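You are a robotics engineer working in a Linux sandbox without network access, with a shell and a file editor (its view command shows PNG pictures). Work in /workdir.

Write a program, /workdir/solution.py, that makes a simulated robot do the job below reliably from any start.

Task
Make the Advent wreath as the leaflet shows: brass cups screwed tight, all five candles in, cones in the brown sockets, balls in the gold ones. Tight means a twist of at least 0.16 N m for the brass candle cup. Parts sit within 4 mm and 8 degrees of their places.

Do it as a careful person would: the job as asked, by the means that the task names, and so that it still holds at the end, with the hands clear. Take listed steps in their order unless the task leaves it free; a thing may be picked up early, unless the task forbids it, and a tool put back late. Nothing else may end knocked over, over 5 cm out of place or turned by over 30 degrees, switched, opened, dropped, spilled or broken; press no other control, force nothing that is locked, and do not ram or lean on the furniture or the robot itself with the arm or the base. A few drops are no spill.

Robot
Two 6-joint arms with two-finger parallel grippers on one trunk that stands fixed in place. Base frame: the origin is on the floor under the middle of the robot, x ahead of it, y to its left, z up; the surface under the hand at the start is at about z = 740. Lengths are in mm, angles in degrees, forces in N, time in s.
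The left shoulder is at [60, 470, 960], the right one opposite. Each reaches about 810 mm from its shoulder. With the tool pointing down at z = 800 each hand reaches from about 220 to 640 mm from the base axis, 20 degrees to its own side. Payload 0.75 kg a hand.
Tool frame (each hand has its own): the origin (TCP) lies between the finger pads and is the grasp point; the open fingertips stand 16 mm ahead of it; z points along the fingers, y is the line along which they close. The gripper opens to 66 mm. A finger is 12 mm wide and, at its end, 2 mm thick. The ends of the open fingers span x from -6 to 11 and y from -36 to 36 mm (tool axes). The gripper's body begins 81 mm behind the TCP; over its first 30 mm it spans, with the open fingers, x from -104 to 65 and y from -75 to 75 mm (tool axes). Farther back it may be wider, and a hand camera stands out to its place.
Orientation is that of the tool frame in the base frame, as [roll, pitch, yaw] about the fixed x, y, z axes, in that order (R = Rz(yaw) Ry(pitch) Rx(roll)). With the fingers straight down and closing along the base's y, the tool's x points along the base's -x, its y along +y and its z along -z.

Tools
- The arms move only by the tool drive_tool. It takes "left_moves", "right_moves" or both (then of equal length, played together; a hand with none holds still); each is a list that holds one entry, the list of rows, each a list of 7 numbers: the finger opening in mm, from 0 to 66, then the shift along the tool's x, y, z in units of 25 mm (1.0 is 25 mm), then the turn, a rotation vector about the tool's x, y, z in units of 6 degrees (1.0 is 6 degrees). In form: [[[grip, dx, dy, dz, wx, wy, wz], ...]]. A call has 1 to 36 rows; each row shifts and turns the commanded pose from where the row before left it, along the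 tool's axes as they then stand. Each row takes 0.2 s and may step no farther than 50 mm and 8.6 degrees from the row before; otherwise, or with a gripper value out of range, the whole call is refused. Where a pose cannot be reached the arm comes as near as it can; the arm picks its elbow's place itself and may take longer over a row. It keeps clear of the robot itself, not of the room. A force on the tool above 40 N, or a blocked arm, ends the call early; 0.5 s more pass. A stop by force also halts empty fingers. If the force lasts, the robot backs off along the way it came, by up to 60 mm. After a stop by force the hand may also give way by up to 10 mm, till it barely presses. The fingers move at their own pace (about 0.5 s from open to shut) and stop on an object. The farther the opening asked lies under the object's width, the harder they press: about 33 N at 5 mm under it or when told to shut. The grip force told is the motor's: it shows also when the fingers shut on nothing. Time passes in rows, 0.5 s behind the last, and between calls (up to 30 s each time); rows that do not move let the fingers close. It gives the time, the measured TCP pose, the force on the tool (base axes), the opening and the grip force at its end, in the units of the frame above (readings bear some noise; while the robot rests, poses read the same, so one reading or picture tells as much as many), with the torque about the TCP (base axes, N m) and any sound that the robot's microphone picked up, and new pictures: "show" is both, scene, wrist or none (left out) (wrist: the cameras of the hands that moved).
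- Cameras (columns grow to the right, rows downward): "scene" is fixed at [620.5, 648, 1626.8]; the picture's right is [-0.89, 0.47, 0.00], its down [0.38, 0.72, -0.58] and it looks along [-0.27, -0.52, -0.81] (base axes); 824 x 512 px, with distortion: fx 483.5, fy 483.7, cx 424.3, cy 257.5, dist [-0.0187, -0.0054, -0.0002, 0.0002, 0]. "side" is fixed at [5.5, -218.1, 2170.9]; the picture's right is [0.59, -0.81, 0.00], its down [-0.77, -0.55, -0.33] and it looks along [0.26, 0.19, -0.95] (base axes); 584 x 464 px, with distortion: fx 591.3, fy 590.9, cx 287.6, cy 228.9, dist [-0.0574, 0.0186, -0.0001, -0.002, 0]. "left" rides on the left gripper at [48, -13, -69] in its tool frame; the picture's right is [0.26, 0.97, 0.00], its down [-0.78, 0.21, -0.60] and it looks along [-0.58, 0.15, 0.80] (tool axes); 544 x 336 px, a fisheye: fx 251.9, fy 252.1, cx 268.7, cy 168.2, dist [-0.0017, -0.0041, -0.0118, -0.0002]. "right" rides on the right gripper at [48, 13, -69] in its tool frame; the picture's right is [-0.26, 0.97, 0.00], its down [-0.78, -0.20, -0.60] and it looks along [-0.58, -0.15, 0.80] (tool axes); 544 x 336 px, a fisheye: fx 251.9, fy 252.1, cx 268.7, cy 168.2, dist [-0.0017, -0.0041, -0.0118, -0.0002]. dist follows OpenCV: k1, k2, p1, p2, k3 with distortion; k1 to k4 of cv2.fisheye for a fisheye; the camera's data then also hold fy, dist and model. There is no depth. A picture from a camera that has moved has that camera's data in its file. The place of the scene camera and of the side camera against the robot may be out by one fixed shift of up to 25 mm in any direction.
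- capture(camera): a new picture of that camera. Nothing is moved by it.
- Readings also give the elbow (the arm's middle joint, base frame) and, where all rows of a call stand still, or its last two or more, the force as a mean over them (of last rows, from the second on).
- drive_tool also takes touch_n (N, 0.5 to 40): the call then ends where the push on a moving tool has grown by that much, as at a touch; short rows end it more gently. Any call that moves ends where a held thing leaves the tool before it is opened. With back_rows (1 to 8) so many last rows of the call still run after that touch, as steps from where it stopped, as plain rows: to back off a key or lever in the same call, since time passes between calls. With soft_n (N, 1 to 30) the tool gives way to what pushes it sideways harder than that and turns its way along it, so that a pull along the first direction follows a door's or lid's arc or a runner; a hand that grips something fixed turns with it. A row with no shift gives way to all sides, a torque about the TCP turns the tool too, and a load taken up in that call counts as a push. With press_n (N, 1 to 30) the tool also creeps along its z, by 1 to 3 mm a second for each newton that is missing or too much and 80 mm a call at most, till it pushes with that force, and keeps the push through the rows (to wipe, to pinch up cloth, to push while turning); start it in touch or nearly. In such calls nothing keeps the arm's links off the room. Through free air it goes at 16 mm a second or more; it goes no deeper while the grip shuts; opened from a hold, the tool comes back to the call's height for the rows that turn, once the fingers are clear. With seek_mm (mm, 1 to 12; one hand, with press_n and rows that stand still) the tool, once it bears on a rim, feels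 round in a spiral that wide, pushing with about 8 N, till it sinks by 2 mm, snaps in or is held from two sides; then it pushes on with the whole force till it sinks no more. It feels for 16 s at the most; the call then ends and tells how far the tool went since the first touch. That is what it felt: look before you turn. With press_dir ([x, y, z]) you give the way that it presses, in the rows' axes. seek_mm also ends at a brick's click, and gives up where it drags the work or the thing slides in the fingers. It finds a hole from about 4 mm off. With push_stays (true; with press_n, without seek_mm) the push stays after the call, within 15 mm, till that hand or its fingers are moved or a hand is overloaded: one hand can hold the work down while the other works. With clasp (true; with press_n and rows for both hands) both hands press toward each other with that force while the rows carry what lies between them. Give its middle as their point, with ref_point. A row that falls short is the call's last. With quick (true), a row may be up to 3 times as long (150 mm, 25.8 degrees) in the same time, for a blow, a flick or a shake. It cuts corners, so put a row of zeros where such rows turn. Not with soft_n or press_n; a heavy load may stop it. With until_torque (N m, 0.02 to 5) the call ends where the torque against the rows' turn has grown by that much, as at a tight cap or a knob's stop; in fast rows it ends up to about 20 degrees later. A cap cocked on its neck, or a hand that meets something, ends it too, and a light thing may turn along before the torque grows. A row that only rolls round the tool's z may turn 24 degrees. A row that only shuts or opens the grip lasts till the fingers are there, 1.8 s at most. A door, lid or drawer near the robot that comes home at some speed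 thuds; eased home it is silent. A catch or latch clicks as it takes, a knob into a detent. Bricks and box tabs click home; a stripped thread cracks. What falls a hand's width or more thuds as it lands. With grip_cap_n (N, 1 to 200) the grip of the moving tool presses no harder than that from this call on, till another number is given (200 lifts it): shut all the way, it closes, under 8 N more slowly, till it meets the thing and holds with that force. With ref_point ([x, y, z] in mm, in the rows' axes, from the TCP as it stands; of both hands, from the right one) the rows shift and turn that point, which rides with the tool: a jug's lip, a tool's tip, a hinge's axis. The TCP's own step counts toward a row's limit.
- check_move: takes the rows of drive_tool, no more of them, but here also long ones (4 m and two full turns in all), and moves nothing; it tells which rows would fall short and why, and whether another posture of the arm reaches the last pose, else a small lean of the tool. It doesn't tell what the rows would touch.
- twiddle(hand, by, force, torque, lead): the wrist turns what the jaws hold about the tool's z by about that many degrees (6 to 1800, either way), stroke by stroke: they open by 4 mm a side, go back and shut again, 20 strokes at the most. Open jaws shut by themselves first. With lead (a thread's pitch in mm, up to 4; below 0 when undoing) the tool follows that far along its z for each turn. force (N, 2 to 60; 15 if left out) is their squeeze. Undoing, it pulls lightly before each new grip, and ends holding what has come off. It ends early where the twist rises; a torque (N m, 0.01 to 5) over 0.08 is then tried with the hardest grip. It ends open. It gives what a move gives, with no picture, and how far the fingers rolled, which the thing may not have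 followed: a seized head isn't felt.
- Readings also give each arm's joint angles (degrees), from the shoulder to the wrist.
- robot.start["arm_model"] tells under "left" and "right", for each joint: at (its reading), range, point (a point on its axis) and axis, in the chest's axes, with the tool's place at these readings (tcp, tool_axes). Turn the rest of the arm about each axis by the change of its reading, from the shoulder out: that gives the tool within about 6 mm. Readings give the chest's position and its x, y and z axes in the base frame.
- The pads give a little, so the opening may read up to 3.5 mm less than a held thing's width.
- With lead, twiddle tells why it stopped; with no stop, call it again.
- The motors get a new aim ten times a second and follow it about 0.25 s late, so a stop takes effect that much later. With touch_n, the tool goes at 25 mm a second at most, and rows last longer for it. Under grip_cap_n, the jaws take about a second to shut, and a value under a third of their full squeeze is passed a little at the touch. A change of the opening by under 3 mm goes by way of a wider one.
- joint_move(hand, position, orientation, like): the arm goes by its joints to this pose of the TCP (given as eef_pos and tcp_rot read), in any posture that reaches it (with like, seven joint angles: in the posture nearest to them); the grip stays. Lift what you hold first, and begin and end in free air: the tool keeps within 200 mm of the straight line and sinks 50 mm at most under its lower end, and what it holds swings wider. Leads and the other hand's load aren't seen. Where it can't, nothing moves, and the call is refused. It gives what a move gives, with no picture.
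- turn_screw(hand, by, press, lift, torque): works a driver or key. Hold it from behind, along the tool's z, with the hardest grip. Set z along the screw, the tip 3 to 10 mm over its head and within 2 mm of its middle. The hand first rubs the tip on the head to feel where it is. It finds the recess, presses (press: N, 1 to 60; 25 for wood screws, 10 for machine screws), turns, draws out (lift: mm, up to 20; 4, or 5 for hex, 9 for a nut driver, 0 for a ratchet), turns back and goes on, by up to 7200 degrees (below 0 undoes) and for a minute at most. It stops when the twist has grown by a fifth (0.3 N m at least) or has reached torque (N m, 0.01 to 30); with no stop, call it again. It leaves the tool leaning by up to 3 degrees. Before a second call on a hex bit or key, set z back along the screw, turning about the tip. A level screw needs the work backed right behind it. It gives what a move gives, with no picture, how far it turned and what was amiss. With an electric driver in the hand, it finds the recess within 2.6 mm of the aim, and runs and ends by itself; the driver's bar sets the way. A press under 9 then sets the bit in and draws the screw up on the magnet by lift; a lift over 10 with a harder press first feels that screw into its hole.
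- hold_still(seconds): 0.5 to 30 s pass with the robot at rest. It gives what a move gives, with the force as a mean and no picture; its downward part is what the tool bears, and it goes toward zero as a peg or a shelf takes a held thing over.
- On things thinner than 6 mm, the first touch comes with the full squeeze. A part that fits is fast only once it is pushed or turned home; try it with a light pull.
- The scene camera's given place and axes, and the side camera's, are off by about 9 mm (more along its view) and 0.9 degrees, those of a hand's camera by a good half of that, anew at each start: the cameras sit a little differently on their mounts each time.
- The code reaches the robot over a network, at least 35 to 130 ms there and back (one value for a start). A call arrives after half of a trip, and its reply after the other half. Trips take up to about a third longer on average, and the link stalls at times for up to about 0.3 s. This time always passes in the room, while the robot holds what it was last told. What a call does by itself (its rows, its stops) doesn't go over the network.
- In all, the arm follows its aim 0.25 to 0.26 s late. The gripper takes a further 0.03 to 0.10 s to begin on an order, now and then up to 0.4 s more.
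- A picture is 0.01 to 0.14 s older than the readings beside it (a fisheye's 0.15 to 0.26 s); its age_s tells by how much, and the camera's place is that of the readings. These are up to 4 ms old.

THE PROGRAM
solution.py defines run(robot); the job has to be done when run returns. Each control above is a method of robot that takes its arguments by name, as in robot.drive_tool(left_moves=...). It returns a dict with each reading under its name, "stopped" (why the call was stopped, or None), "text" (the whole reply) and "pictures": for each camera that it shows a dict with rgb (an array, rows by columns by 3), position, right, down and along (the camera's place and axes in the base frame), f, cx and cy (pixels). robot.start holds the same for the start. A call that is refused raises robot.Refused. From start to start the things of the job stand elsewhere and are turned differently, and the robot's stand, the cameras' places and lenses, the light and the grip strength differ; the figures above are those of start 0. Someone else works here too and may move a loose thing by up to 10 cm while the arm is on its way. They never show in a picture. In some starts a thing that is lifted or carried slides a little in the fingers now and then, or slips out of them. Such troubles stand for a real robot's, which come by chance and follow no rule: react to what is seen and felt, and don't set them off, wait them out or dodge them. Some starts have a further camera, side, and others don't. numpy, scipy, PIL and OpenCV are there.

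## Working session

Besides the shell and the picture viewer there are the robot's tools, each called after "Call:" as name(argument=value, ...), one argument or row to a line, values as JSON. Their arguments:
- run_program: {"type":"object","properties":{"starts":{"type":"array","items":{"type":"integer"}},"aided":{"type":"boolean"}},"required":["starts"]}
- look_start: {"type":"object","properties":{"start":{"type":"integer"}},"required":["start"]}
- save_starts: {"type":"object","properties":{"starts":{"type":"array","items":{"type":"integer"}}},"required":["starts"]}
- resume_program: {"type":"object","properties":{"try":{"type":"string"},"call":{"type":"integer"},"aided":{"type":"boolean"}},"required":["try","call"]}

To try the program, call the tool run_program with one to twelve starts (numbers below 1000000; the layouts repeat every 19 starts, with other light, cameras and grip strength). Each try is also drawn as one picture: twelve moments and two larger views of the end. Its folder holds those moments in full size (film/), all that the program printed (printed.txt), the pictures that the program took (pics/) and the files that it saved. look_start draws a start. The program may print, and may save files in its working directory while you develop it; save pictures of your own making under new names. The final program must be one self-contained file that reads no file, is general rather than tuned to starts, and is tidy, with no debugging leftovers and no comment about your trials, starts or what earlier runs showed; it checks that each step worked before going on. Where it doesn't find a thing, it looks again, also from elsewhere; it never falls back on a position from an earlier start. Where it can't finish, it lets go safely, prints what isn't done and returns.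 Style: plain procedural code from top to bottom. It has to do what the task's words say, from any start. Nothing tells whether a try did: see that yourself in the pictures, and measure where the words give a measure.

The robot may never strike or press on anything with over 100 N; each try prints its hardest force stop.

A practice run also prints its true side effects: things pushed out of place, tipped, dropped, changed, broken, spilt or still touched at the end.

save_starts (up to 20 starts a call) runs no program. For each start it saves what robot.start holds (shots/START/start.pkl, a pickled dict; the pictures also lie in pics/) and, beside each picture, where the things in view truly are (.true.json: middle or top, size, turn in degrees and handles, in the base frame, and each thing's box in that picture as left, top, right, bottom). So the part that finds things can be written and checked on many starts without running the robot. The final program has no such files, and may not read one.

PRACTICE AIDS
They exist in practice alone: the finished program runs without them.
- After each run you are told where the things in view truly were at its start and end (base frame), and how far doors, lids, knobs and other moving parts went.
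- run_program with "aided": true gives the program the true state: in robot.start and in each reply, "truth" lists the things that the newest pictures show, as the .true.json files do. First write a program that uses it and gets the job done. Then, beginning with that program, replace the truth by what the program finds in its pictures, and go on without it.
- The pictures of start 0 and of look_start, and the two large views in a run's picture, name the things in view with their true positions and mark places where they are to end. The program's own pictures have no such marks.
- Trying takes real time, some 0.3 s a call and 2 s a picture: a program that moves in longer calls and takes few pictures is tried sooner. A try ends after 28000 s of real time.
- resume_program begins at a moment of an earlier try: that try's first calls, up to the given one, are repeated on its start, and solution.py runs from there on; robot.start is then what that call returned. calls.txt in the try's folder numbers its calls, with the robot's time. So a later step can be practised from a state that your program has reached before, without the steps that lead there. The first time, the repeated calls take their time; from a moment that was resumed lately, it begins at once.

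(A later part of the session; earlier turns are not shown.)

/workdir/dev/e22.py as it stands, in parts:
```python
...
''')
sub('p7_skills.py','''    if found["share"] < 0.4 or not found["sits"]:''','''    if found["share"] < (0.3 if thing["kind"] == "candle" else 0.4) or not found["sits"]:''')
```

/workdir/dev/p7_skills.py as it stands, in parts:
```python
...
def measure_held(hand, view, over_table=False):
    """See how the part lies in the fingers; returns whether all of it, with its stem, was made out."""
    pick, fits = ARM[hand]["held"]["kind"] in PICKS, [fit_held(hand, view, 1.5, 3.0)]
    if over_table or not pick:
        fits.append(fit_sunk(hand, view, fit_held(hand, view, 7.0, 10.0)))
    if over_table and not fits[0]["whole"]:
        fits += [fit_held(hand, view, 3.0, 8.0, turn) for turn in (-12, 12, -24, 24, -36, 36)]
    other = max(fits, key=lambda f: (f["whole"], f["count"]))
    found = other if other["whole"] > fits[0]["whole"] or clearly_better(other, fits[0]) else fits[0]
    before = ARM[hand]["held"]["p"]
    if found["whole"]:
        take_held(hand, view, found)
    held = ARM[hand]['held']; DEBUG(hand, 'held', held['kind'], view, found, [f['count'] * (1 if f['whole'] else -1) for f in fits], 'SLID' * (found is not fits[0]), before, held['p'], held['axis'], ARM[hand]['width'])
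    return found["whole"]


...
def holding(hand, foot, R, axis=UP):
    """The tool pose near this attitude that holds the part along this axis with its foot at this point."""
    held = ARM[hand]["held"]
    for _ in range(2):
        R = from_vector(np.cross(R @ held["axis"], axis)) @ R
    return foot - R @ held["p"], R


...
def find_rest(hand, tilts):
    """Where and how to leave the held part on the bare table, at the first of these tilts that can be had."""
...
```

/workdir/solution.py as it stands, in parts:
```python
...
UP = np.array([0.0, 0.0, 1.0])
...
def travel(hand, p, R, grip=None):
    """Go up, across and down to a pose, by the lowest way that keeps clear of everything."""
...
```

```bash
cd /workdir/dev; cp p7_skills.py p7_skills_040.py
python3 - <<'E'
s=open('p7_skills.py').read()
a="for turn in (-12, 12, -24, 24, -36, 36)]"
assert s.count(a)==1
s=s.replace(a,"for turn in (-5, 5, -12, 12, -24, 24, -36, 36)]")
a='''    for _ in range(2):
        goal = find_rest(hand, [0, 70])
        travel(hand, *holding(hand, goal["p"] + 35 * UP,'''
assert s.count(a)==1
s=s.replace(a,'''    for height in (35, 60):
        goal = find_rest(hand, [0, 70])
        travel(hand, *holding(hand, goal["p"] + height * UP,''')
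open('p7_skills.py','w').write(s)
E
grep -n "def find_rest" -A32 p*.py | grep -v _040 | head -60
python3 final.py; cd ..; diff solution.py solution_040.py; python3 -c "import ast;ast.parse(open('solution.py').read());print('ok')"; grep -n -i "debug\|open(\|imwrite\|truth\|pickle" solution.py
```

```text
p7_skills.py:222:def find_rest(hand, tilts):
p7_skills.py-223-    """Where and how to leave the held part on the bare table, at the first of these tilts that can be had."""
p7_skills.py-224-    goals = rests(hand, ARM[hand]["held"]["kind"], tilts)
p7_skills.py-225-    for goal in goals + [dict(goal, p=goal["p"] + 10 * UP) for goal in goals]:
p7_skills.py-226-        if (choose_landing(hand, goal) or [0])[0] > 4:
p7_skills.py-227-            return goal
p7_skills.py-228-    raise Trouble("there is no room on the table")
p7_skills.py-229-
p7_skills.py-230-
p7_skills.py-231-def inspect_held(hand):
p7_skills.py-232-    """Measure a held pick over the bare table, where its dark stem shows."""
p7_skills.py-233-    for height in (35, 60):
p7_skills.py-234-        goal = find_rest(hand, [0, 70])
p7_skills.py-235-        travel(hand, *holding(hand, goal["p"] + height * UP, choose_landing(hand, goal)[1], goal["axis"]))
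p7_skills.py-236-        if measure_held(hand, look(hand), over_table=True):
p7_skills.py-237-            return
p7_skills.py-238-    raise Trouble("the stem of the held %s does not show" % goal["kind"])
p7_skills.py-239-
p7_skills.py-240-
p7_skills.py-241-def choose_place(hand, wanted):
p7_skills.py-242-    """The wanted place or, if the held part cannot be brought there, another free one; with the tool's attitude."""
p7_skills.py-243-    kind = ARM[hand]["held"]["kind"]
p7_skills.py-244-    for place in sorted(set(usable(kind)) - set(mounted(kind)), key=lambda k: k != wanted):
p7_skills.py-245-        landing = choose_landing(hand, part_at(kind, place))
p7_skills.py-246-        if landing:
p7_skills.py-247-            return place, landing[1]
p7_skills.py-248-        WORLD["fell short"].append((hand, ARM[hand]["held"]["angle"], place))
p7_skills.py-249-    raise Trouble("the %s cannot be brought to a place" % kind)
p7_skills.py-250-
p7_skills.py-251-
p7_skills.py-252-def viewpoint(hand, place, R):
p7_skills.py-253-    """A pose near a place from which the camera sees the ring past the held part."""
p7_skills.py-254-    held, back = ARM[hand]["held"], unit(R[:, 0] * [1, 1, 0])
--
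unused globals []
2793 lines; longest 126
1635,2186d1634
<         fits += [fit_held(hand, view, 3.0, 8.0, turn) for turn in (-5, 5, -12, 12, -24, 24, -36, 36)]
<     other = max(fits, key=lambda f: (f["whole"], f["count"]))
<     found = other if other["whole"] > fits[0]["whole"] or clearly_better(other, fits[0]) else fits[0]
<     if found["whole"]:
<         take_held(hand, view, found)
<     return found["whole"]
< 
< 
< def watch_held(hand, view):
<     """Over the ring, where a pick's stem hardly shows: follow a slide of the held part; returns whether it has moved."""
<     kind = ARM[hand]["held"]["kind"]
<     if kind == "candle":
<         return not measure_held(hand, view)
<     still, slid, swung = (fit_held(hand, view, *freedom) for freedom in ((0.1, 0.15), (7.0, 0.15), (7.0, 10.0)))
<     found = fit_sunk(hand, view, swung if kind not in PICKS and clearly_better(swung, slid) else slid)
<     if clearly_better(found, still):
<         take_held(hand, view, found)
<     return clearly_better(found, still) or (swung["whole"] and clearly_better(swung, still))
< 
< 
< def lacks_wick(view, pillar):
<     """Whether this picture shows the upper end of a standing pillar, and no wick on it."""
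<     top = pillar["p"] + SHAPE["pillar"][-1][1] * pillar["axis"]
<     if not standing(pillar) or unit(view["c"] - top)[2] < 0.6:
<         return False
<     X, Y = np.meshgrid(*[np.arange(-12, 12.1, 0.5)] * 2)
<     light = np.log(sample(view["image"], project(view, top + np.stack([X, Y, 0 * X], -1))).mean(2) + 12)
<     thin_and_dark = cv2.morphologyEx(cv2.GaussianBlur(light, (0, 0), 0.8), cv2.MORPH_BLACKHAT, np.ones((7, 7), np.uint8))
<     return thin_and_dark[8:-8, 8:-8].max() < 0.07
< 
< 
< def hover_over(hand, thing, R):
<     """Bring the open fingers near a part and see just where it is."""
<     park(OTHER[hand])
<     travel(hand, hover_point(thing, R), R, opening(hand, thing, reachable(hand, grip_point(thing, R), R)))
<     locate(hand, thing, 7)
< 
< 
< def close_in(hand, thing, R):
<     """Bring the open fingers round a part, aiming by the hand's camera."""
<     if np.linalg.norm(hover_point(thing, R) - ARM[hand]["p"]) > 5:
<         move(hand, hover_point(thing, R), R, step=15)
<     move(hand, grip_point(thing, R) - 3 * R[:, 2], R, step=15)
<     locate(hand, thing, 2.5)
<     if np.linalg.norm(grip_point(thing, R) - ARM[hand]["p"]) > 14:
<         raise Trouble("the fingers did not get round a %s" % thing["kind"])
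<     settle(hand, np.zeros(3), grip_point(thing, R), across=1.2, height=2.0)
< 
< 
< def pick_up(hand, thing, angle, skew=False):
<     """Grip and lift a part; returns False if it proves to be turned otherwise than thought, which needs another plan."""
<     arm, kind = ARM[hand], thing["kind"]
<     R, expected = choose_grasp(hand, thing, angle, skew=skew)[1], thing["axis"]
<     hover_over(hand, thing, R)
<     if kind == "pillar" and lacks_wick(arm["view"], thing):
<         thing.update(p=thing["p"] + SHAPE[kind][-1][1] * thing["axis"], axis=-thing["axis"], place=None)
<     if thing["axis"] @ expected < np.cos(np.radians(10)):
<         thing["surprises"] = thing.get("surprises", 0) + 1
<         if thing["surprises"] < 4:
<             return False
<     close_in(hand, thing, R)
<     p, R = here(hand)
<     height, width = hold_on(thing, R)
<     drive(hand, [arm["q"]], 0, rest=3)
<     if abs(arm["width"] - width) > (14 if kind == "cup" and not standing(thing) else 6):
<         raise Trouble("the fingers did not close well on a %s" % kind)
<     axis = unit(R.T @ thing["axis"] * ([0, 1, 0] if angle == ENDWISE else [1, kind in PICKS, 1]))
<     middle = R.T @ (thing["p"] + height * thing["axis"] - p) * [1, 0, 1]
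<     arm["held"] = {"kind": kind, "p": middle - height * axis, "axis": axis, "angle": angle}
<     forget(thing)
<     rise(hand, 45, step=12)
<     return True
< 
< 
< def holding(hand, foot, R, axis=UP):
<     """The tool pose near this attitude that holds the part along this axis with its foot at this point."""
<     held = ARM[hand]["held"]
<     for _ in range(2):
<         R = from_vector(np.cross(R @ held["axis"], axis)) @ R
<     return foot - R @ held["p"], R
< 
< 
< def see_ring(view, off_by=4.0):
<     """Fit the ring in this picture and take over its pose; returns whether it was seen."""
<     found = fit([with_depth(view)], ring_edges, *WORLD["ring"], doubt([off_by, off_by, 1.0], [0.3, 0.3, off_by / 4]),
<                 (max(5, 3 * off_by), max(4, 2 * off_by), 4, 3))
<     if found["share"] < 0.5 or found["count"] < 25:
<         return False
<     set_ring(found["p"], found["R"])
<     view["ring"] = found["p"], found["R"]
<     return True
< 
< 
< def look_for_ring(hand):
<     """Find the ring again from high above."""
<     centre = WORLD["ring"][0]
<     yaw = bearing(hand, centre)
<     reach = min(np.linalg.norm((centre - shoulder(hand))[:2]) - 130, 470)
<     travel(hand, np.r_[(shoulder(hand) + reach * radial(np.radians(yaw)))[:2], 1040], pointing(yaw, 15))
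<     find_ring([look(hand)])
< 
< 
< def mouth_in(view, kind, place):
<     """The middle of a place's mouth, as this posture of the arm sees it."""
<     p, R = view["ring"]
<     return p + R @ (MOUTH[kind] * UP + (0 if place == CENTRE else PLACES[place]))
< 
< 
< def landmarks(hand, place, pose):
<     """How much of the ring near a place the hand's camera would see from this tool pose."""
<     view, (p, R) = ARM[hand]["view"], pose
<     points = np.array([spot(k, 30) for k in range(13)])
<     uv = project(view, view["tool"][0] + (points - p) @ R @ view["tool"][1].T)
<     return sample(view["free"], uv[None])[0] @ (60 / (60 + np.linalg.norm(points - spot(place, 30), axis=1)))
< 
< 
< def choose_landing(hand, goal):
<     """The tool attitude that best brings the held part into the pose of the goal: (merit, attitude), or None."""
<     held, options = ARM[hand]["held"], []
<     clearance = clearance_gauge(hand, narrow(held, np.eye(3)))
<     angle = ENDWISE if held["angle"] == ENDWISE else np.degrees(np.arctan2(-held["axis"][0], -held["axis"][2]))
<     for R in [R for R in attitudes(hand, goal, angle) if R @ held["axis"] @ goal["axis"] > 0]:
<         p, R = holding(hand, goal["p"], R, goal["axis"])
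<         back, above = p - hover_distance(goal) * R[:, 2], (p + 50 * UP, R)
<         worth = merit(hand, [(p, R), ((p + back) / 2, R), (back, R), above], clearance)
<         if worth is not None and goal["place"] is not None:
<             worth += 2 * min(2.0, landmarks(hand, goal["place"], above))
<         options.append((worth, R))
<     return best_of(options)
< 
< 
< def find_rest(hand, tilts):
<     """Where and how to leave the held part on the bare table, at the first of these tilts that can be had."""
<     goals = rests(hand, ARM[hand]["held"]["kind"], tilts)
<     for goal in goals + [dict(goal, p=goal["p"] + 10 * UP) for goal in goals]:
<         if (choose_landing(hand, goal) or [0])[0] > 4:
<             return goal
<     raise Trouble("there is no room on the table")
< 
< 
< def inspect_held(hand):
<     """Measure a held pick over the bare table, where its dark stem shows."""
<     for height in (35, 60):
<         goal = find_rest(hand, [0, 70])
<         travel(hand, *holding(hand, goal["p"] + height * UP, choose_landing(hand, goal)[1], goal["axis"]))
<         if measure_held(hand, look(hand), over_table=True):
<             return
<     raise Trouble("the stem of the held %s does not show" % goal["kind"])
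< 
< 
< def choose_place(hand, wanted):
<     """The wanted place or, if the held part cannot be brought there, another free one; with the tool's attitude."""
<     kind = ARM[hand]["held"]["kind"]
<     for place in sorted(set(usable(kind)) - set(mounted(kind)), key=lambda k: k != wanted):
<         landing = choose_landing(hand, part_at(kind, place))
<         if landing:
<             return place, landing[1]
<         WORLD["fell short"].append((hand, ARM[hand]["held"]["angle"], place))
<     raise Trouble("the %s cannot be brought to a place" % kind)
< 
< 
< def viewpoint(hand, place, R):
<     """A pose near a place from which the camera sees the ring past the held part."""
<     held, back = ARM[hand]["held"], unit(R[:, 0] * [1, 1, 0])
<     above = spot(place, MOUTH[held["kind"]] + 26)
<     pose, cup = holding(hand, above, R), held["kind"] == "cup"
<     aside = holding(hand, above + (4 * UP - 25 * back if cup else 45 * UP + 70 * back), R)
<     if cup or landmarks(hand, place, pose) < 1.3:
<         return pose if merit(hand, [aside], clearance_gauge(hand, 30, held=held)) is None else aside
<     return pose
< 
< 
< def line_up(hand, place):
<     """Bring the held part upright just above a place; returns the place and its mouth."""
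<     kind, inspected = ARM[hand]["held"]["kind"], False
<     for _ in range(4):
<         place, R = choose_place(hand, place)
<         travel(hand, *viewpoint(hand, place, R))
<         view = look(hand)
<         if watch_held(hand, view) and kind in PICKS and not inspected:
<             inspect_held(hand)
<             inspected = True
<         elif see_ring(view):
<             mouth = mouth_in(view, kind, place)
<             p, R = holding(hand, mouth + 20 * UP, R)
<             travel(hand, p, R) if np.linalg.norm(p - ARM[hand]["p"]) > 50 else move(hand, p, R, step=15)
<             move(hand, *holding(hand, mouth + 7 * UP, R), step=8)
<             view = look(hand)
<             watch_held(hand, view)
<             return place, mouth_in(view, kind, place) if see_ring(view, 1.0) else mouth
<         else:
<             look_for_ring(hand)
<     raise Trouble("the %s could not be lined up with its place" % kind)
< 
< 
< def lower(hand, point, depth):
<     """Lower the held part in short steps to this point and up to so much deeper, till it bears on something."""
<     foot, push = ARM[hand]["held"]["p"], 2.5
<     reached = point[2] - tip_at(hand, foot)[2]
<     while reached < depth + 5 and push < 8:
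<         nudge(hand, foot, point - (reached + 3) * UP, step=4, push=push)
<         before, reached = reached, point[2] - tip_at(hand, foot)[2]
<         push = 2.5 if reached > before + 1 else push + 3 + 3 * (ARM[hand]["wrench"][2] > 4.5)
< 
< 
< def stem_shows(view, mouth):
<     """Whether a green stem stands in front of the socket with this mouth."""
<     facing = np.arctan2(*(view["c"] - mouth)[1::-1]) + np.radians([-32, -16, 0, 16, 32])
<     wall = mouth + SOCKET[1][0] * radial(facing)[:, None] - np.outer([2, 4, 6, 8, 10], UP)
<     return colour_at([view], "green", wall).max() > 0.5
< 
< 
< def head_is_home(hand, place):
<     """Whether the held pick's head shows just where it is when the stem has gone inside the socket, not beside it."""
<     view, kind = look(hand), ARM[hand]["held"]["kind"]
<     found = max((fit_held(hand, view, 3.0, 10.0, turn, above=23) for turn in (0, -20, 20)), key=lambda f: f["count"])
<     if not see_ring(view, 1.5):
<         return True
<     mouth = mouth_in(view, kind, place)
<     off = found["p"] + MIDDLE[kind] * (found["axis"] - UP) - mouth + (MOUTH[kind] - SEAT[kind]) * UP
<     return found["share"] > 0.56 and np.hypot(off[0], off[1]) < 4 and not stem_shows(view, mouth)
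< 
< 
< def is_in(hand, mouth, depth):
<     """Whether the held part has gone to the bottom of the hole at this mouth."""
<     held, pressed = ARM[hand]["held"], here(hand)
<     kind = held["kind"]
<     if kind == "cup":
<         watch_held(hand, look(hand))
<     miss = min((p + R @ held["p"] - mouth for p, R in (pressed, here(hand))), key=lambda miss: miss[2])
<     return min(0.68 * depth, 11) < -miss[2] < depth + 4 and np.hypot(miss[0], miss[1]) < (3.5 if kind == "cup" else 6)
< 
< 
< def let_go(hand, thing):
<     """Open the fingers and draw back from a part."""
<     arm = ARM[hand]
<     arm["held"] = None
<     forget(thing)
<     WORLD["things"].append(thing)
<     drive(hand, [arm["q"]], rest=1)
<     set_grip(hand, max(opening(hand, thing, arm["q"]), arm["width"] + 12))
<     p, R = here(hand)
<     back = p - hover_distance(thing) * R[:, 2]
<     if joints_for(hand, back, R) is None:
<         rise(hand, back[2] - p[2], step=15)
<     else:
<         move(hand, back, R, step=15)
< 
< 
< def check_seat(hand, thing):
<     """Look whether a part that was let go sits right."""
<     view = look(hand)
<     see_ring(view, 8 if thing["home"] else 4)
<     found = fit_seated([with_depth(view, thing)], thing)
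<     if found["share"] < (0.3 if thing["kind"] == "candle" else 0.4) or not found["sits"]:
<         thing["home"] = False
<         raise Trouble("the %s does not sit right" % thing["kind"])
< 
< 
< def put_in(hand, place):
<     """Set the held part into a place, push it home and check that it sits."""
<     held = ARM[hand]["held"]
<     kind = held["kind"]
<     depth = MOUTH[kind] - SEAT[kind] - THREAD * (kind == "cup")
<     if kind != "candle" and not measure_held(hand, look(hand)):
<         inspect_held(hand)
<     times_down = 0
<     for out, across in SEARCH[:5] if kind == "cup" else SEARCH:         # a cup that jams is held askew
<         place, mouth = line_up(hand, place)
<         aim = mouth + rot_z(ARM[hand]["q"][0]) @ [out - 0.4, across, 0]
<         settle(hand, held["p"], aim + 2 * UP, across=0.8)
<         lower(hand, aim, depth)
<         if is_in(hand, mouth, depth):
<             times_down += 1
<             if kind not in PICKS or times_down > 3 or head_is_home(hand, place):
<                 break
<         rise(hand, mouth[2] + 25 - tip_at(hand, held["p"])[2], step=8)
<         if kind in PICKS:
<             inspect_held(hand)
<     else:
<         raise Trouble("the %s did not go into its place" % kind)
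<     thing = new_part(kind, spot(place, MOUTH[kind] - depth), place=place)
<     let_go(hand, thing)
<     check_seat(hand, thing)
<     thing["home"] = kind != "cup"
< 
< 
< def set_down(hand, goal):
<     """Leave the held part on the table in the pose of the goal."""
<     landing = choose_landing(hand, goal) or choose_landing(hand, goal := find_rest(hand, STEADY_TILTS[goal["kind"]]))
<     travel(hand, *holding(hand, goal["p"] + 35 * UP, landing[1], goal["axis"]))
<     measure_held(hand, look(hand), over_table=True)
<     move(hand, *holding(hand, goal["p"] + 8 * UP, landing[1], goal["axis"]), step=8)
<     lower(hand, goal["p"], 0)
<     let_go(hand, at_rest(goal))
< 
< 
< def free_hand(hand):
<     """After trouble: set down what the hand holds, or else open the fingers and rise."""
<     arm = ARM[hand]
<     if not parked(hand):
<         drive(hand, [arm["q"]], None if arm["held"] else max(arm["grip"], arm["width"] + 14), rest=1)
<         rise(hand, min(70, 1030 - arm["p"][2]))
<     anchor(hand)
<     if arm["held"]:
<         set_down(hand, find_rest(hand, STEADY_TILTS[arm["held"]["kind"]]))
< 
< 
< # ---------------------------------------------------------------- screwing the cups tight
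< 
< SCREWER = "right"
< # The twist to reach (N m), with room above the 0.16 asked, and the least that counts.
< TWIST_AIM, TWIST_LEAST = 0.23, 0.2
< # The squeeze (N) that the pads need to hold that twist on a cup's narrow sleeve.
< FIRM_SQUEEZE = 26.0
< ROLLS = np.arange(-160, 161, 10)
< # The point between the fingers' ends, and how far (degrees) they turn between two spokes before they touch one.
< FINGER_ENDS, SPOKE_PLAY = np.array([3.5, 0.0, 16.0]), 18.0
< 
< 
< def free_sweep(point, ignore=None):
<     """The longest range (degrees) through which the wrist can roll above a stud at this point."""
<     R = pointing(bearing(SCREWER, point))
<     q, above = (joints_for(SCREWER, np.r_[point[:2], TABLE + z], R) for z in (56, 110))
<     if q is None or above is None or q[2] < np.radians(36):
<         return 0, 0
<     clearance = clearance_gauge(SCREWER, 42, (ignore,))
<     blocked = [-1] + [k for k, a in enumerate(ROLLS) if clearance(np.r_[q[:5], np.radians(a)]) < 8] + [len(ROLLS)]
<     first, last = max(zip(blocked, blocked[1:]), key=lambda pair: pair[1] - pair[0])
<     return (ROLLS[first + 1], ROLLS[last - 1]) if last - first > 2 else (0, 0)
< 
< 
< def dish_pose(yaw, pitch, height, spare=0.0):
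<     """The tool's pose with the ends of the open fingers either side of the dish, at this height."""
<     R, ends = pointing(yaw, pitch), spot(CENTRE, height + 5.5 * np.sin(np.radians(pitch)))
<     return ends + spare * radial(np.radians(bearing(SCREWER, ends))) - R @ FINGER_ENDS, R
< 
< 
< def choose_stroke(degrees):
<     """How to turn the ring by all or some of this angle: the tool's first yaw, its pitch and the angle."""
<     clearance, options = clearance_gauge(SCREWER, OPEN), []
<     for stroke in degrees * np.array([1, 0.6, 0.3]):
<         sweep = stroke + SPOKE_PLAY * np.sign(stroke)
<         for yaw in np.degrees(to_vector(WORLD["ring"][1])[2]) + np.arange(45, 360, 90):
<             for pitch in range(0, 25, 4):
<                 poses = [dish_pose(yaw + s * sweep, pitch, z) for s, z in ((1, 40), (0.5, 40), (0, 40), (0, 60))]
<                 worth = merit(SCREWER, poses, clearance)
<                 if worth is not None and all(joints_for(SCREWER, *dish_pose(yaw + s * sweep, pitch, 60, 8)) is not None
<                                              for s in (0, 1)):
<                     options.append((worth - pitch / 4 + 8 * stroke / degrees, (yaw, pitch, stroke)))
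<     if not options:
<         raise Trouble("the ring cannot be reached to turn it")
<     return best_of(options)[1]
< 
< 
< def turn_ring(degrees):
<     """Put the open fingers down between the spokes and turn the ring anticlockwise by one stroke."""
<     hand = SCREWER
<     park(OTHER[hand])
<     yaw, pitch, degrees = choose_stroke(degrees)
<     sweep = degrees + SPOKE_PLAY * np.sign(degrees)
<     travel(hand, *dish_pose(yaw, pitch, 60), OPEN)
<     if not see_ring(look(hand)):
<         raise Trouble("the ring is not where it was")
<     move(hand, *dish_pose(yaw, pitch, 30), step=10)
<     see_ring(look(hand), 1.0)
<     for height in (26, 19, 12, 6, 1.5):
<         p, R = dish_pose(yaw, pitch, height)
<         settle(hand, FINGER_ENDS, p + R @ FINGER_ENDS, across=0.9, height=1.0, tries=3)
<     if tip_at(hand, FINGER_ENDS)[2] - (p + R @ FINGER_ENDS)[2] < 3.5:
<         follow(hand, [reachable(hand, *dish_pose(yaw + s * sweep, pitch, 1.0)) for s in np.linspace(0.05, 1, 20)])
<         move(hand, *dish_pose(yaw + sweep - 8 * np.sign(degrees), pitch, 2.0))
<         set_ring(WORLD["ring"][0], rot_z(np.radians(degrees)) @ WORLD["ring"][1])
<     rise(hand, 50, step=10)
<     if not see_ring(look(hand), 10):
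<         look_for_ring(hand)
< 
< 
< def workable(studs, degrees):
<     """Those of these studs that the wrist could work on from straight above, were the ring turned so far."""
<     p, R = WORLD["ring"]
<     set_ring(p + 8 * radial(np.radians(bearing(SCREWER, p))) * bool(degrees), rot_z(np.radians(degrees)) @ R)
<     sweeps = {k: np.ptp(free_sweep(spot(k, 0), mounted("cup").get(k))) for k in studs}
<     set_ring(p, R)
<     return [k for k in studs if sweeps[k] >= (220 if degrees else 160)]
< 
< 
< def ring_turn():
<     return np.degrees(to_vector(WORLD["ring"][1] @ WORLD["ring at first"].T)[2])
< 
< 
< def handy_turn():
<     """The angle, close to how the ring stood at first, at which the farthest cup is nearest to a hand."""
<     def farthest(degrees):
<         cups = WORLD["ring"][0] + PLACES[2::3] @ (rot_z(np.radians(degrees)) @ WORLD["ring at first"]).T
<         return max(600, cdist(cups[:, :2], [shoulder(hand)[:2] for hand in SIDE]).min(1).max()) + 0.3 * abs(degrees)
<     return min(range(-14, 15, 2), key=farthest)
< 
< 
< def turn_ring_to(degrees):
<     """Turn the ring in strokes till it stands at this angle from how it stood at first."""
<     for _ in range(10):
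<         left = (degrees - ring_turn() + 180) % 360 - 180
<         if abs(left) < 6:
<             return
<         turn_ring(left / np.ceil(abs(left) / 64))
<     raise Trouble("the ring does not turn")
< 
< 
< def shut_on_cup(hand, width):
<     set_grip(hand, 0)
<     if abs(ARM[hand]["width"] - width) > 4:
<         raise Trouble("the fingers did not close well on a cup")
< 
< 
< def run_down(hand, low, high):
<     """Turn a cup in strokes of the wrist till it stops; returns the twist that the wrist's own friction takes."""
<     arm, turned, idle = ARM[hand], 0, [0.1]
<     while turned < 1800:
<         set_grip(hand, 40)
<         roll(hand, low - np.degrees(arm["q"][5]), 23)
<         shut_on_cup(hand, GRIP["cup"][2])
<         stopped = roll(hand, high - low - 15, 12 if turned < 500 else 9, until_torque=0.12)
<         turned += np.degrees(arm["q"][5]) - low
<         if stopped:
<             return np.mean(idle)
<         idle.append(np.clip(arm["wrench"][5], 0.06, 0.13))
<     raise Trouble("a cup does not take the thread")
< 
< 
< def grip_collar(hand, cup, R):
<     """Take a cup by its wide collar, where the pads hold a greater twist than on its sleeve."""
<     let_go(hand, cup)
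<     hover_over(hand, cup, R)
<     close_in(hand, cup, R)
<     set_grip(hand, 52)
<     settle(hand, FINGER_ENDS, np.r_[cup["p"][:2], TABLE + SEAT["cup"] + 5], height=1.2)
<     drive(hand, [ARM[hand]["q"]])
<     shut_on_cup(hand, 39)
< 
< 
< def tighten(hand, idle):
<     """Turn on in small steps while pressing down; returns the greatest twist held over three of them."""
<     arm, twists, held = ARM[hand], [], 0.0
<     nudge(hand, np.zeros(3), arm["p"] - 2.5 * UP)
<     while len(twists) < 8 and held < TWIST_AIM:
<         roll(hand, 2.5, 3)
<         twists.append(arm["wrench"][5] - idle)
<         held = max(held, sum(twists[-3:]) / 3)
<     return held
< 
< 
< def screw_tight(cup):
<     """Turn a cup home and measure its twist."""
<     hand, arm = SCREWER, ARM[SCREWER]
<     low, high = free_sweep(cup["p"], cup)
<     down = pointing(bearing(hand, cup["p"]))
<     for _ in range(3):
<         now = np.degrees(arm["q"][5]) if np.linalg.norm(arm["p"] - cup["p"]) < 150 else 0
<         R = down @ rot_z(np.radians(np.clip(now, low, high)))
<         hover_over(hand, cup, R)
<         close_in(hand, cup, R)
<         idle = run_down(hand, low, high)
<         twist = tighten(hand, idle) if arm["squeeze"] > FIRM_SQUEEZE else 0.0
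<         if twist < TWIST_LEAST:
<             grip_collar(hand, cup, down @ rot_z(np.radians((low + high) / 2 - 10)))
<             twist = tighten(hand, idle)
<         let_go(hand, cup)
<         if twist >= TWIST_LEAST:
<             cup["home"] = True
<             return check_seat(hand, cup)
<     raise Trouble("a cup does not get tight")
< 
< 
< # ---------------------------------------------------------------- picking up and putting in
< 
< # Sideways offsets (mm) for one try after another at a hole that the part does not enter.
< SEARCH = [(0, 0), (-0.5, 0), (-1, 0), (0.5, 0), (0, 1), (0, -1), (0, 0), (-1.5, 1), (-1.5, -1), (1.5, 1), (1.5, -1),
<           (-2.5, 0), (0, 0), (1.5, 0)]
< # How far (mm) the long parts can slide down between the pads and still be held.
< LONG_SLIDES = {"pillar": (7, 14, 21, 28), "candle": (12, 24, 36, 48)}
< 
< 
< def fit_afresh(views, thing, outline):
<     """This outline or a clearly better one, of a part that rests or leans near there in any way."""
<     kind = thing["kind"]
<     guesses = [guess for tilt in TILTS[kind] for guess in candidates(views, kind, tilt, 3)
<                if np.linalg.norm(middle_of(guess) - middle_of(thing)) < 40]
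<     fits = [fit_resting(views, guess, 3, close=True) for guess in guesses]
<     best = max([outline] + [f for f in fits if f["share"] > max(0.6, outline["share"] + 0.2)], key=lambda f: f["share"])
<     fits = [fit_leaning(views, guess, best) for guess in (thing, *guesses) if best["share"] < 0.7]
<     if kind == "cup" and not astray([thing]):       # seen along its axis, it might as well be a fallen ball
<         fits = [f for f in fits if f and abs(unit(views[0]["c"] - f["p"]) @ f["axis"]) < 0.95]
<     return max(filter(None, [best] + fits), key=lambda f: f["share"])
< 
< 
< def locate(hand, thing, off_by):
<     """Look at a part from close by and correct its pose; from the first look it may prove to lie quite otherwise."""
<     view, kind = look(hand), thing["kind"]
<     views = [with_depth(view, thing)]
<     if kind in PICKS and not standing(thing):
<         found = fit_lying(views, thing, off_by, (70, 86, 97, 111, 135, 180))
<     else:
<         found = fit_resting(views, thing, off_by, close=True)
<     if found["share"] < 0.6 and off_by > 5 and thing["place"] is None:
<         found = fit_afresh(views, thing, found)
<     if found["share"] < 0.45 or found["count"] < 20:
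<         WORLD["refuted"].append(dict(thing))
<         raise Trouble("a %s is not where it was thought to be" % kind)
<     thing.update(p=found["p"], axis=found["axis"])
< 
< 
< def fit_held(hand, view, slide, swing, turn=0.0, sunk=0.0, above=-1.0):
<     """Fit the held part, which may have slid (mm) and swung (degrees) between the pads;
<     the fit begins with the part turned and sunk by so much."""
<     thing, R = held_part(hand, view["tool"]), view["tool"][1]
<     kind, axes = thing["kind"], np.kron(np.eye(2), R)
<     if ARM[hand]["width"] < GRIP[kind][2] / 4:
<         ARM[hand]["held"] = None
<         raise Trouble("a part slipped out of the %s hand" % hand)
<     axis = from_vector(np.radians(turn) * R[:, 1]) @ thing["axis"]
<     foot = thing["p"] + GRIP[kind][0] * (thing["axis"] - axis) - sunk * axis[2] * axis
<     lean = swing if kind in PICKS else min(swing, 1.0)
<     found = fit_part([view], new_part(kind, foot, axis),
<                      axes @ doubt([slide, min(slide, 1.0), slide], [lean, swing, lean]) @ axes.T,
<                      max(2.0, 1.3 * slide), above, "rose" if kind == "candle" else None)
<     sides, end = (found["good"][found["label"] == label] for label in (1, 2))
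<     found["whole"] = kind not in PICKS or (sides.sum() > 0.6 * len(sides) + 1 and end.sum() > 0.5 * len(end) + 1)
<     return found
< 
< 
< def clearly_better(found, than):
<     return found["count"] > 1.15 * than["count"] + 5
< 
< 
< def fit_sunk(hand, view, found):
<     """This fit or a clearly better one, of a long part that has slid far down between the pads."""
<     fits = [fit_held(hand, view, 5.0, 6.0, sunk=sunk) for sunk in LONG_SLIDES.get(ARM[hand]["held"]["kind"], ())]
<     return max([found] + [f for f in fits if clearly_better(f, found)], key=lambda f: f["count"])
< 
< 
< def take_held(hand, view, found):
<     p, R = view["tool"]
<     ARM[hand]["held"].update(p=R.T @ (found["p"] - p), axis=R.T @ found["axis"])
< 
< 
< def measure_held(hand, view, over_table=False):
<     """See how the part lies in the fingers; returns whether all of it, with its stem, was made out."""
<     pick, fits = ARM[hand]["held"]["kind"] in PICKS, [fit_held(hand, view, 1.5, 3.0)]
<     if over_table or not pick:
<         fits.append(fit_sunk(hand, view, fit_held(hand, view, 7.0, 10.0)))
<     if over_table and not fits[0]["whole"]:
ok
```

```bash
cd /workdir/dev; mkdir -p old; mv p7_skills_040.py old/; python3 final.py; cd ..; diff solution.py solution_040.py; python3 -c "import solution;print('ok')"; grep -n -i "debug\|open(\|imwrite\|truth\|pickle" solution.py
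```

```text
unused globals []
2241 lines; longest 126
1635c1635
<         fits += [fit_held(hand, view, 3.0, 8.0, turn) for turn in (-5, 5, -12, 12, -24, 24, -36, 36)]
---
>         fits += [fit_held(hand, view, 3.0, 8.0, turn) for turn in (-12, 12, -24, 24, -36, 36)]
1777c1777
<     for height in (35, 60):
---
>     for _ in range(2):
1779c1779
<         travel(hand, *holding(hand, goal["p"] + height * UP, choose_landing(hand, goal)[1], goal["axis"]))
---
>         travel(hand, *holding(hand, goal["p"] + 35 * UP, choose_landing(hand, goal)[1], goal["axis"]))
ok
```

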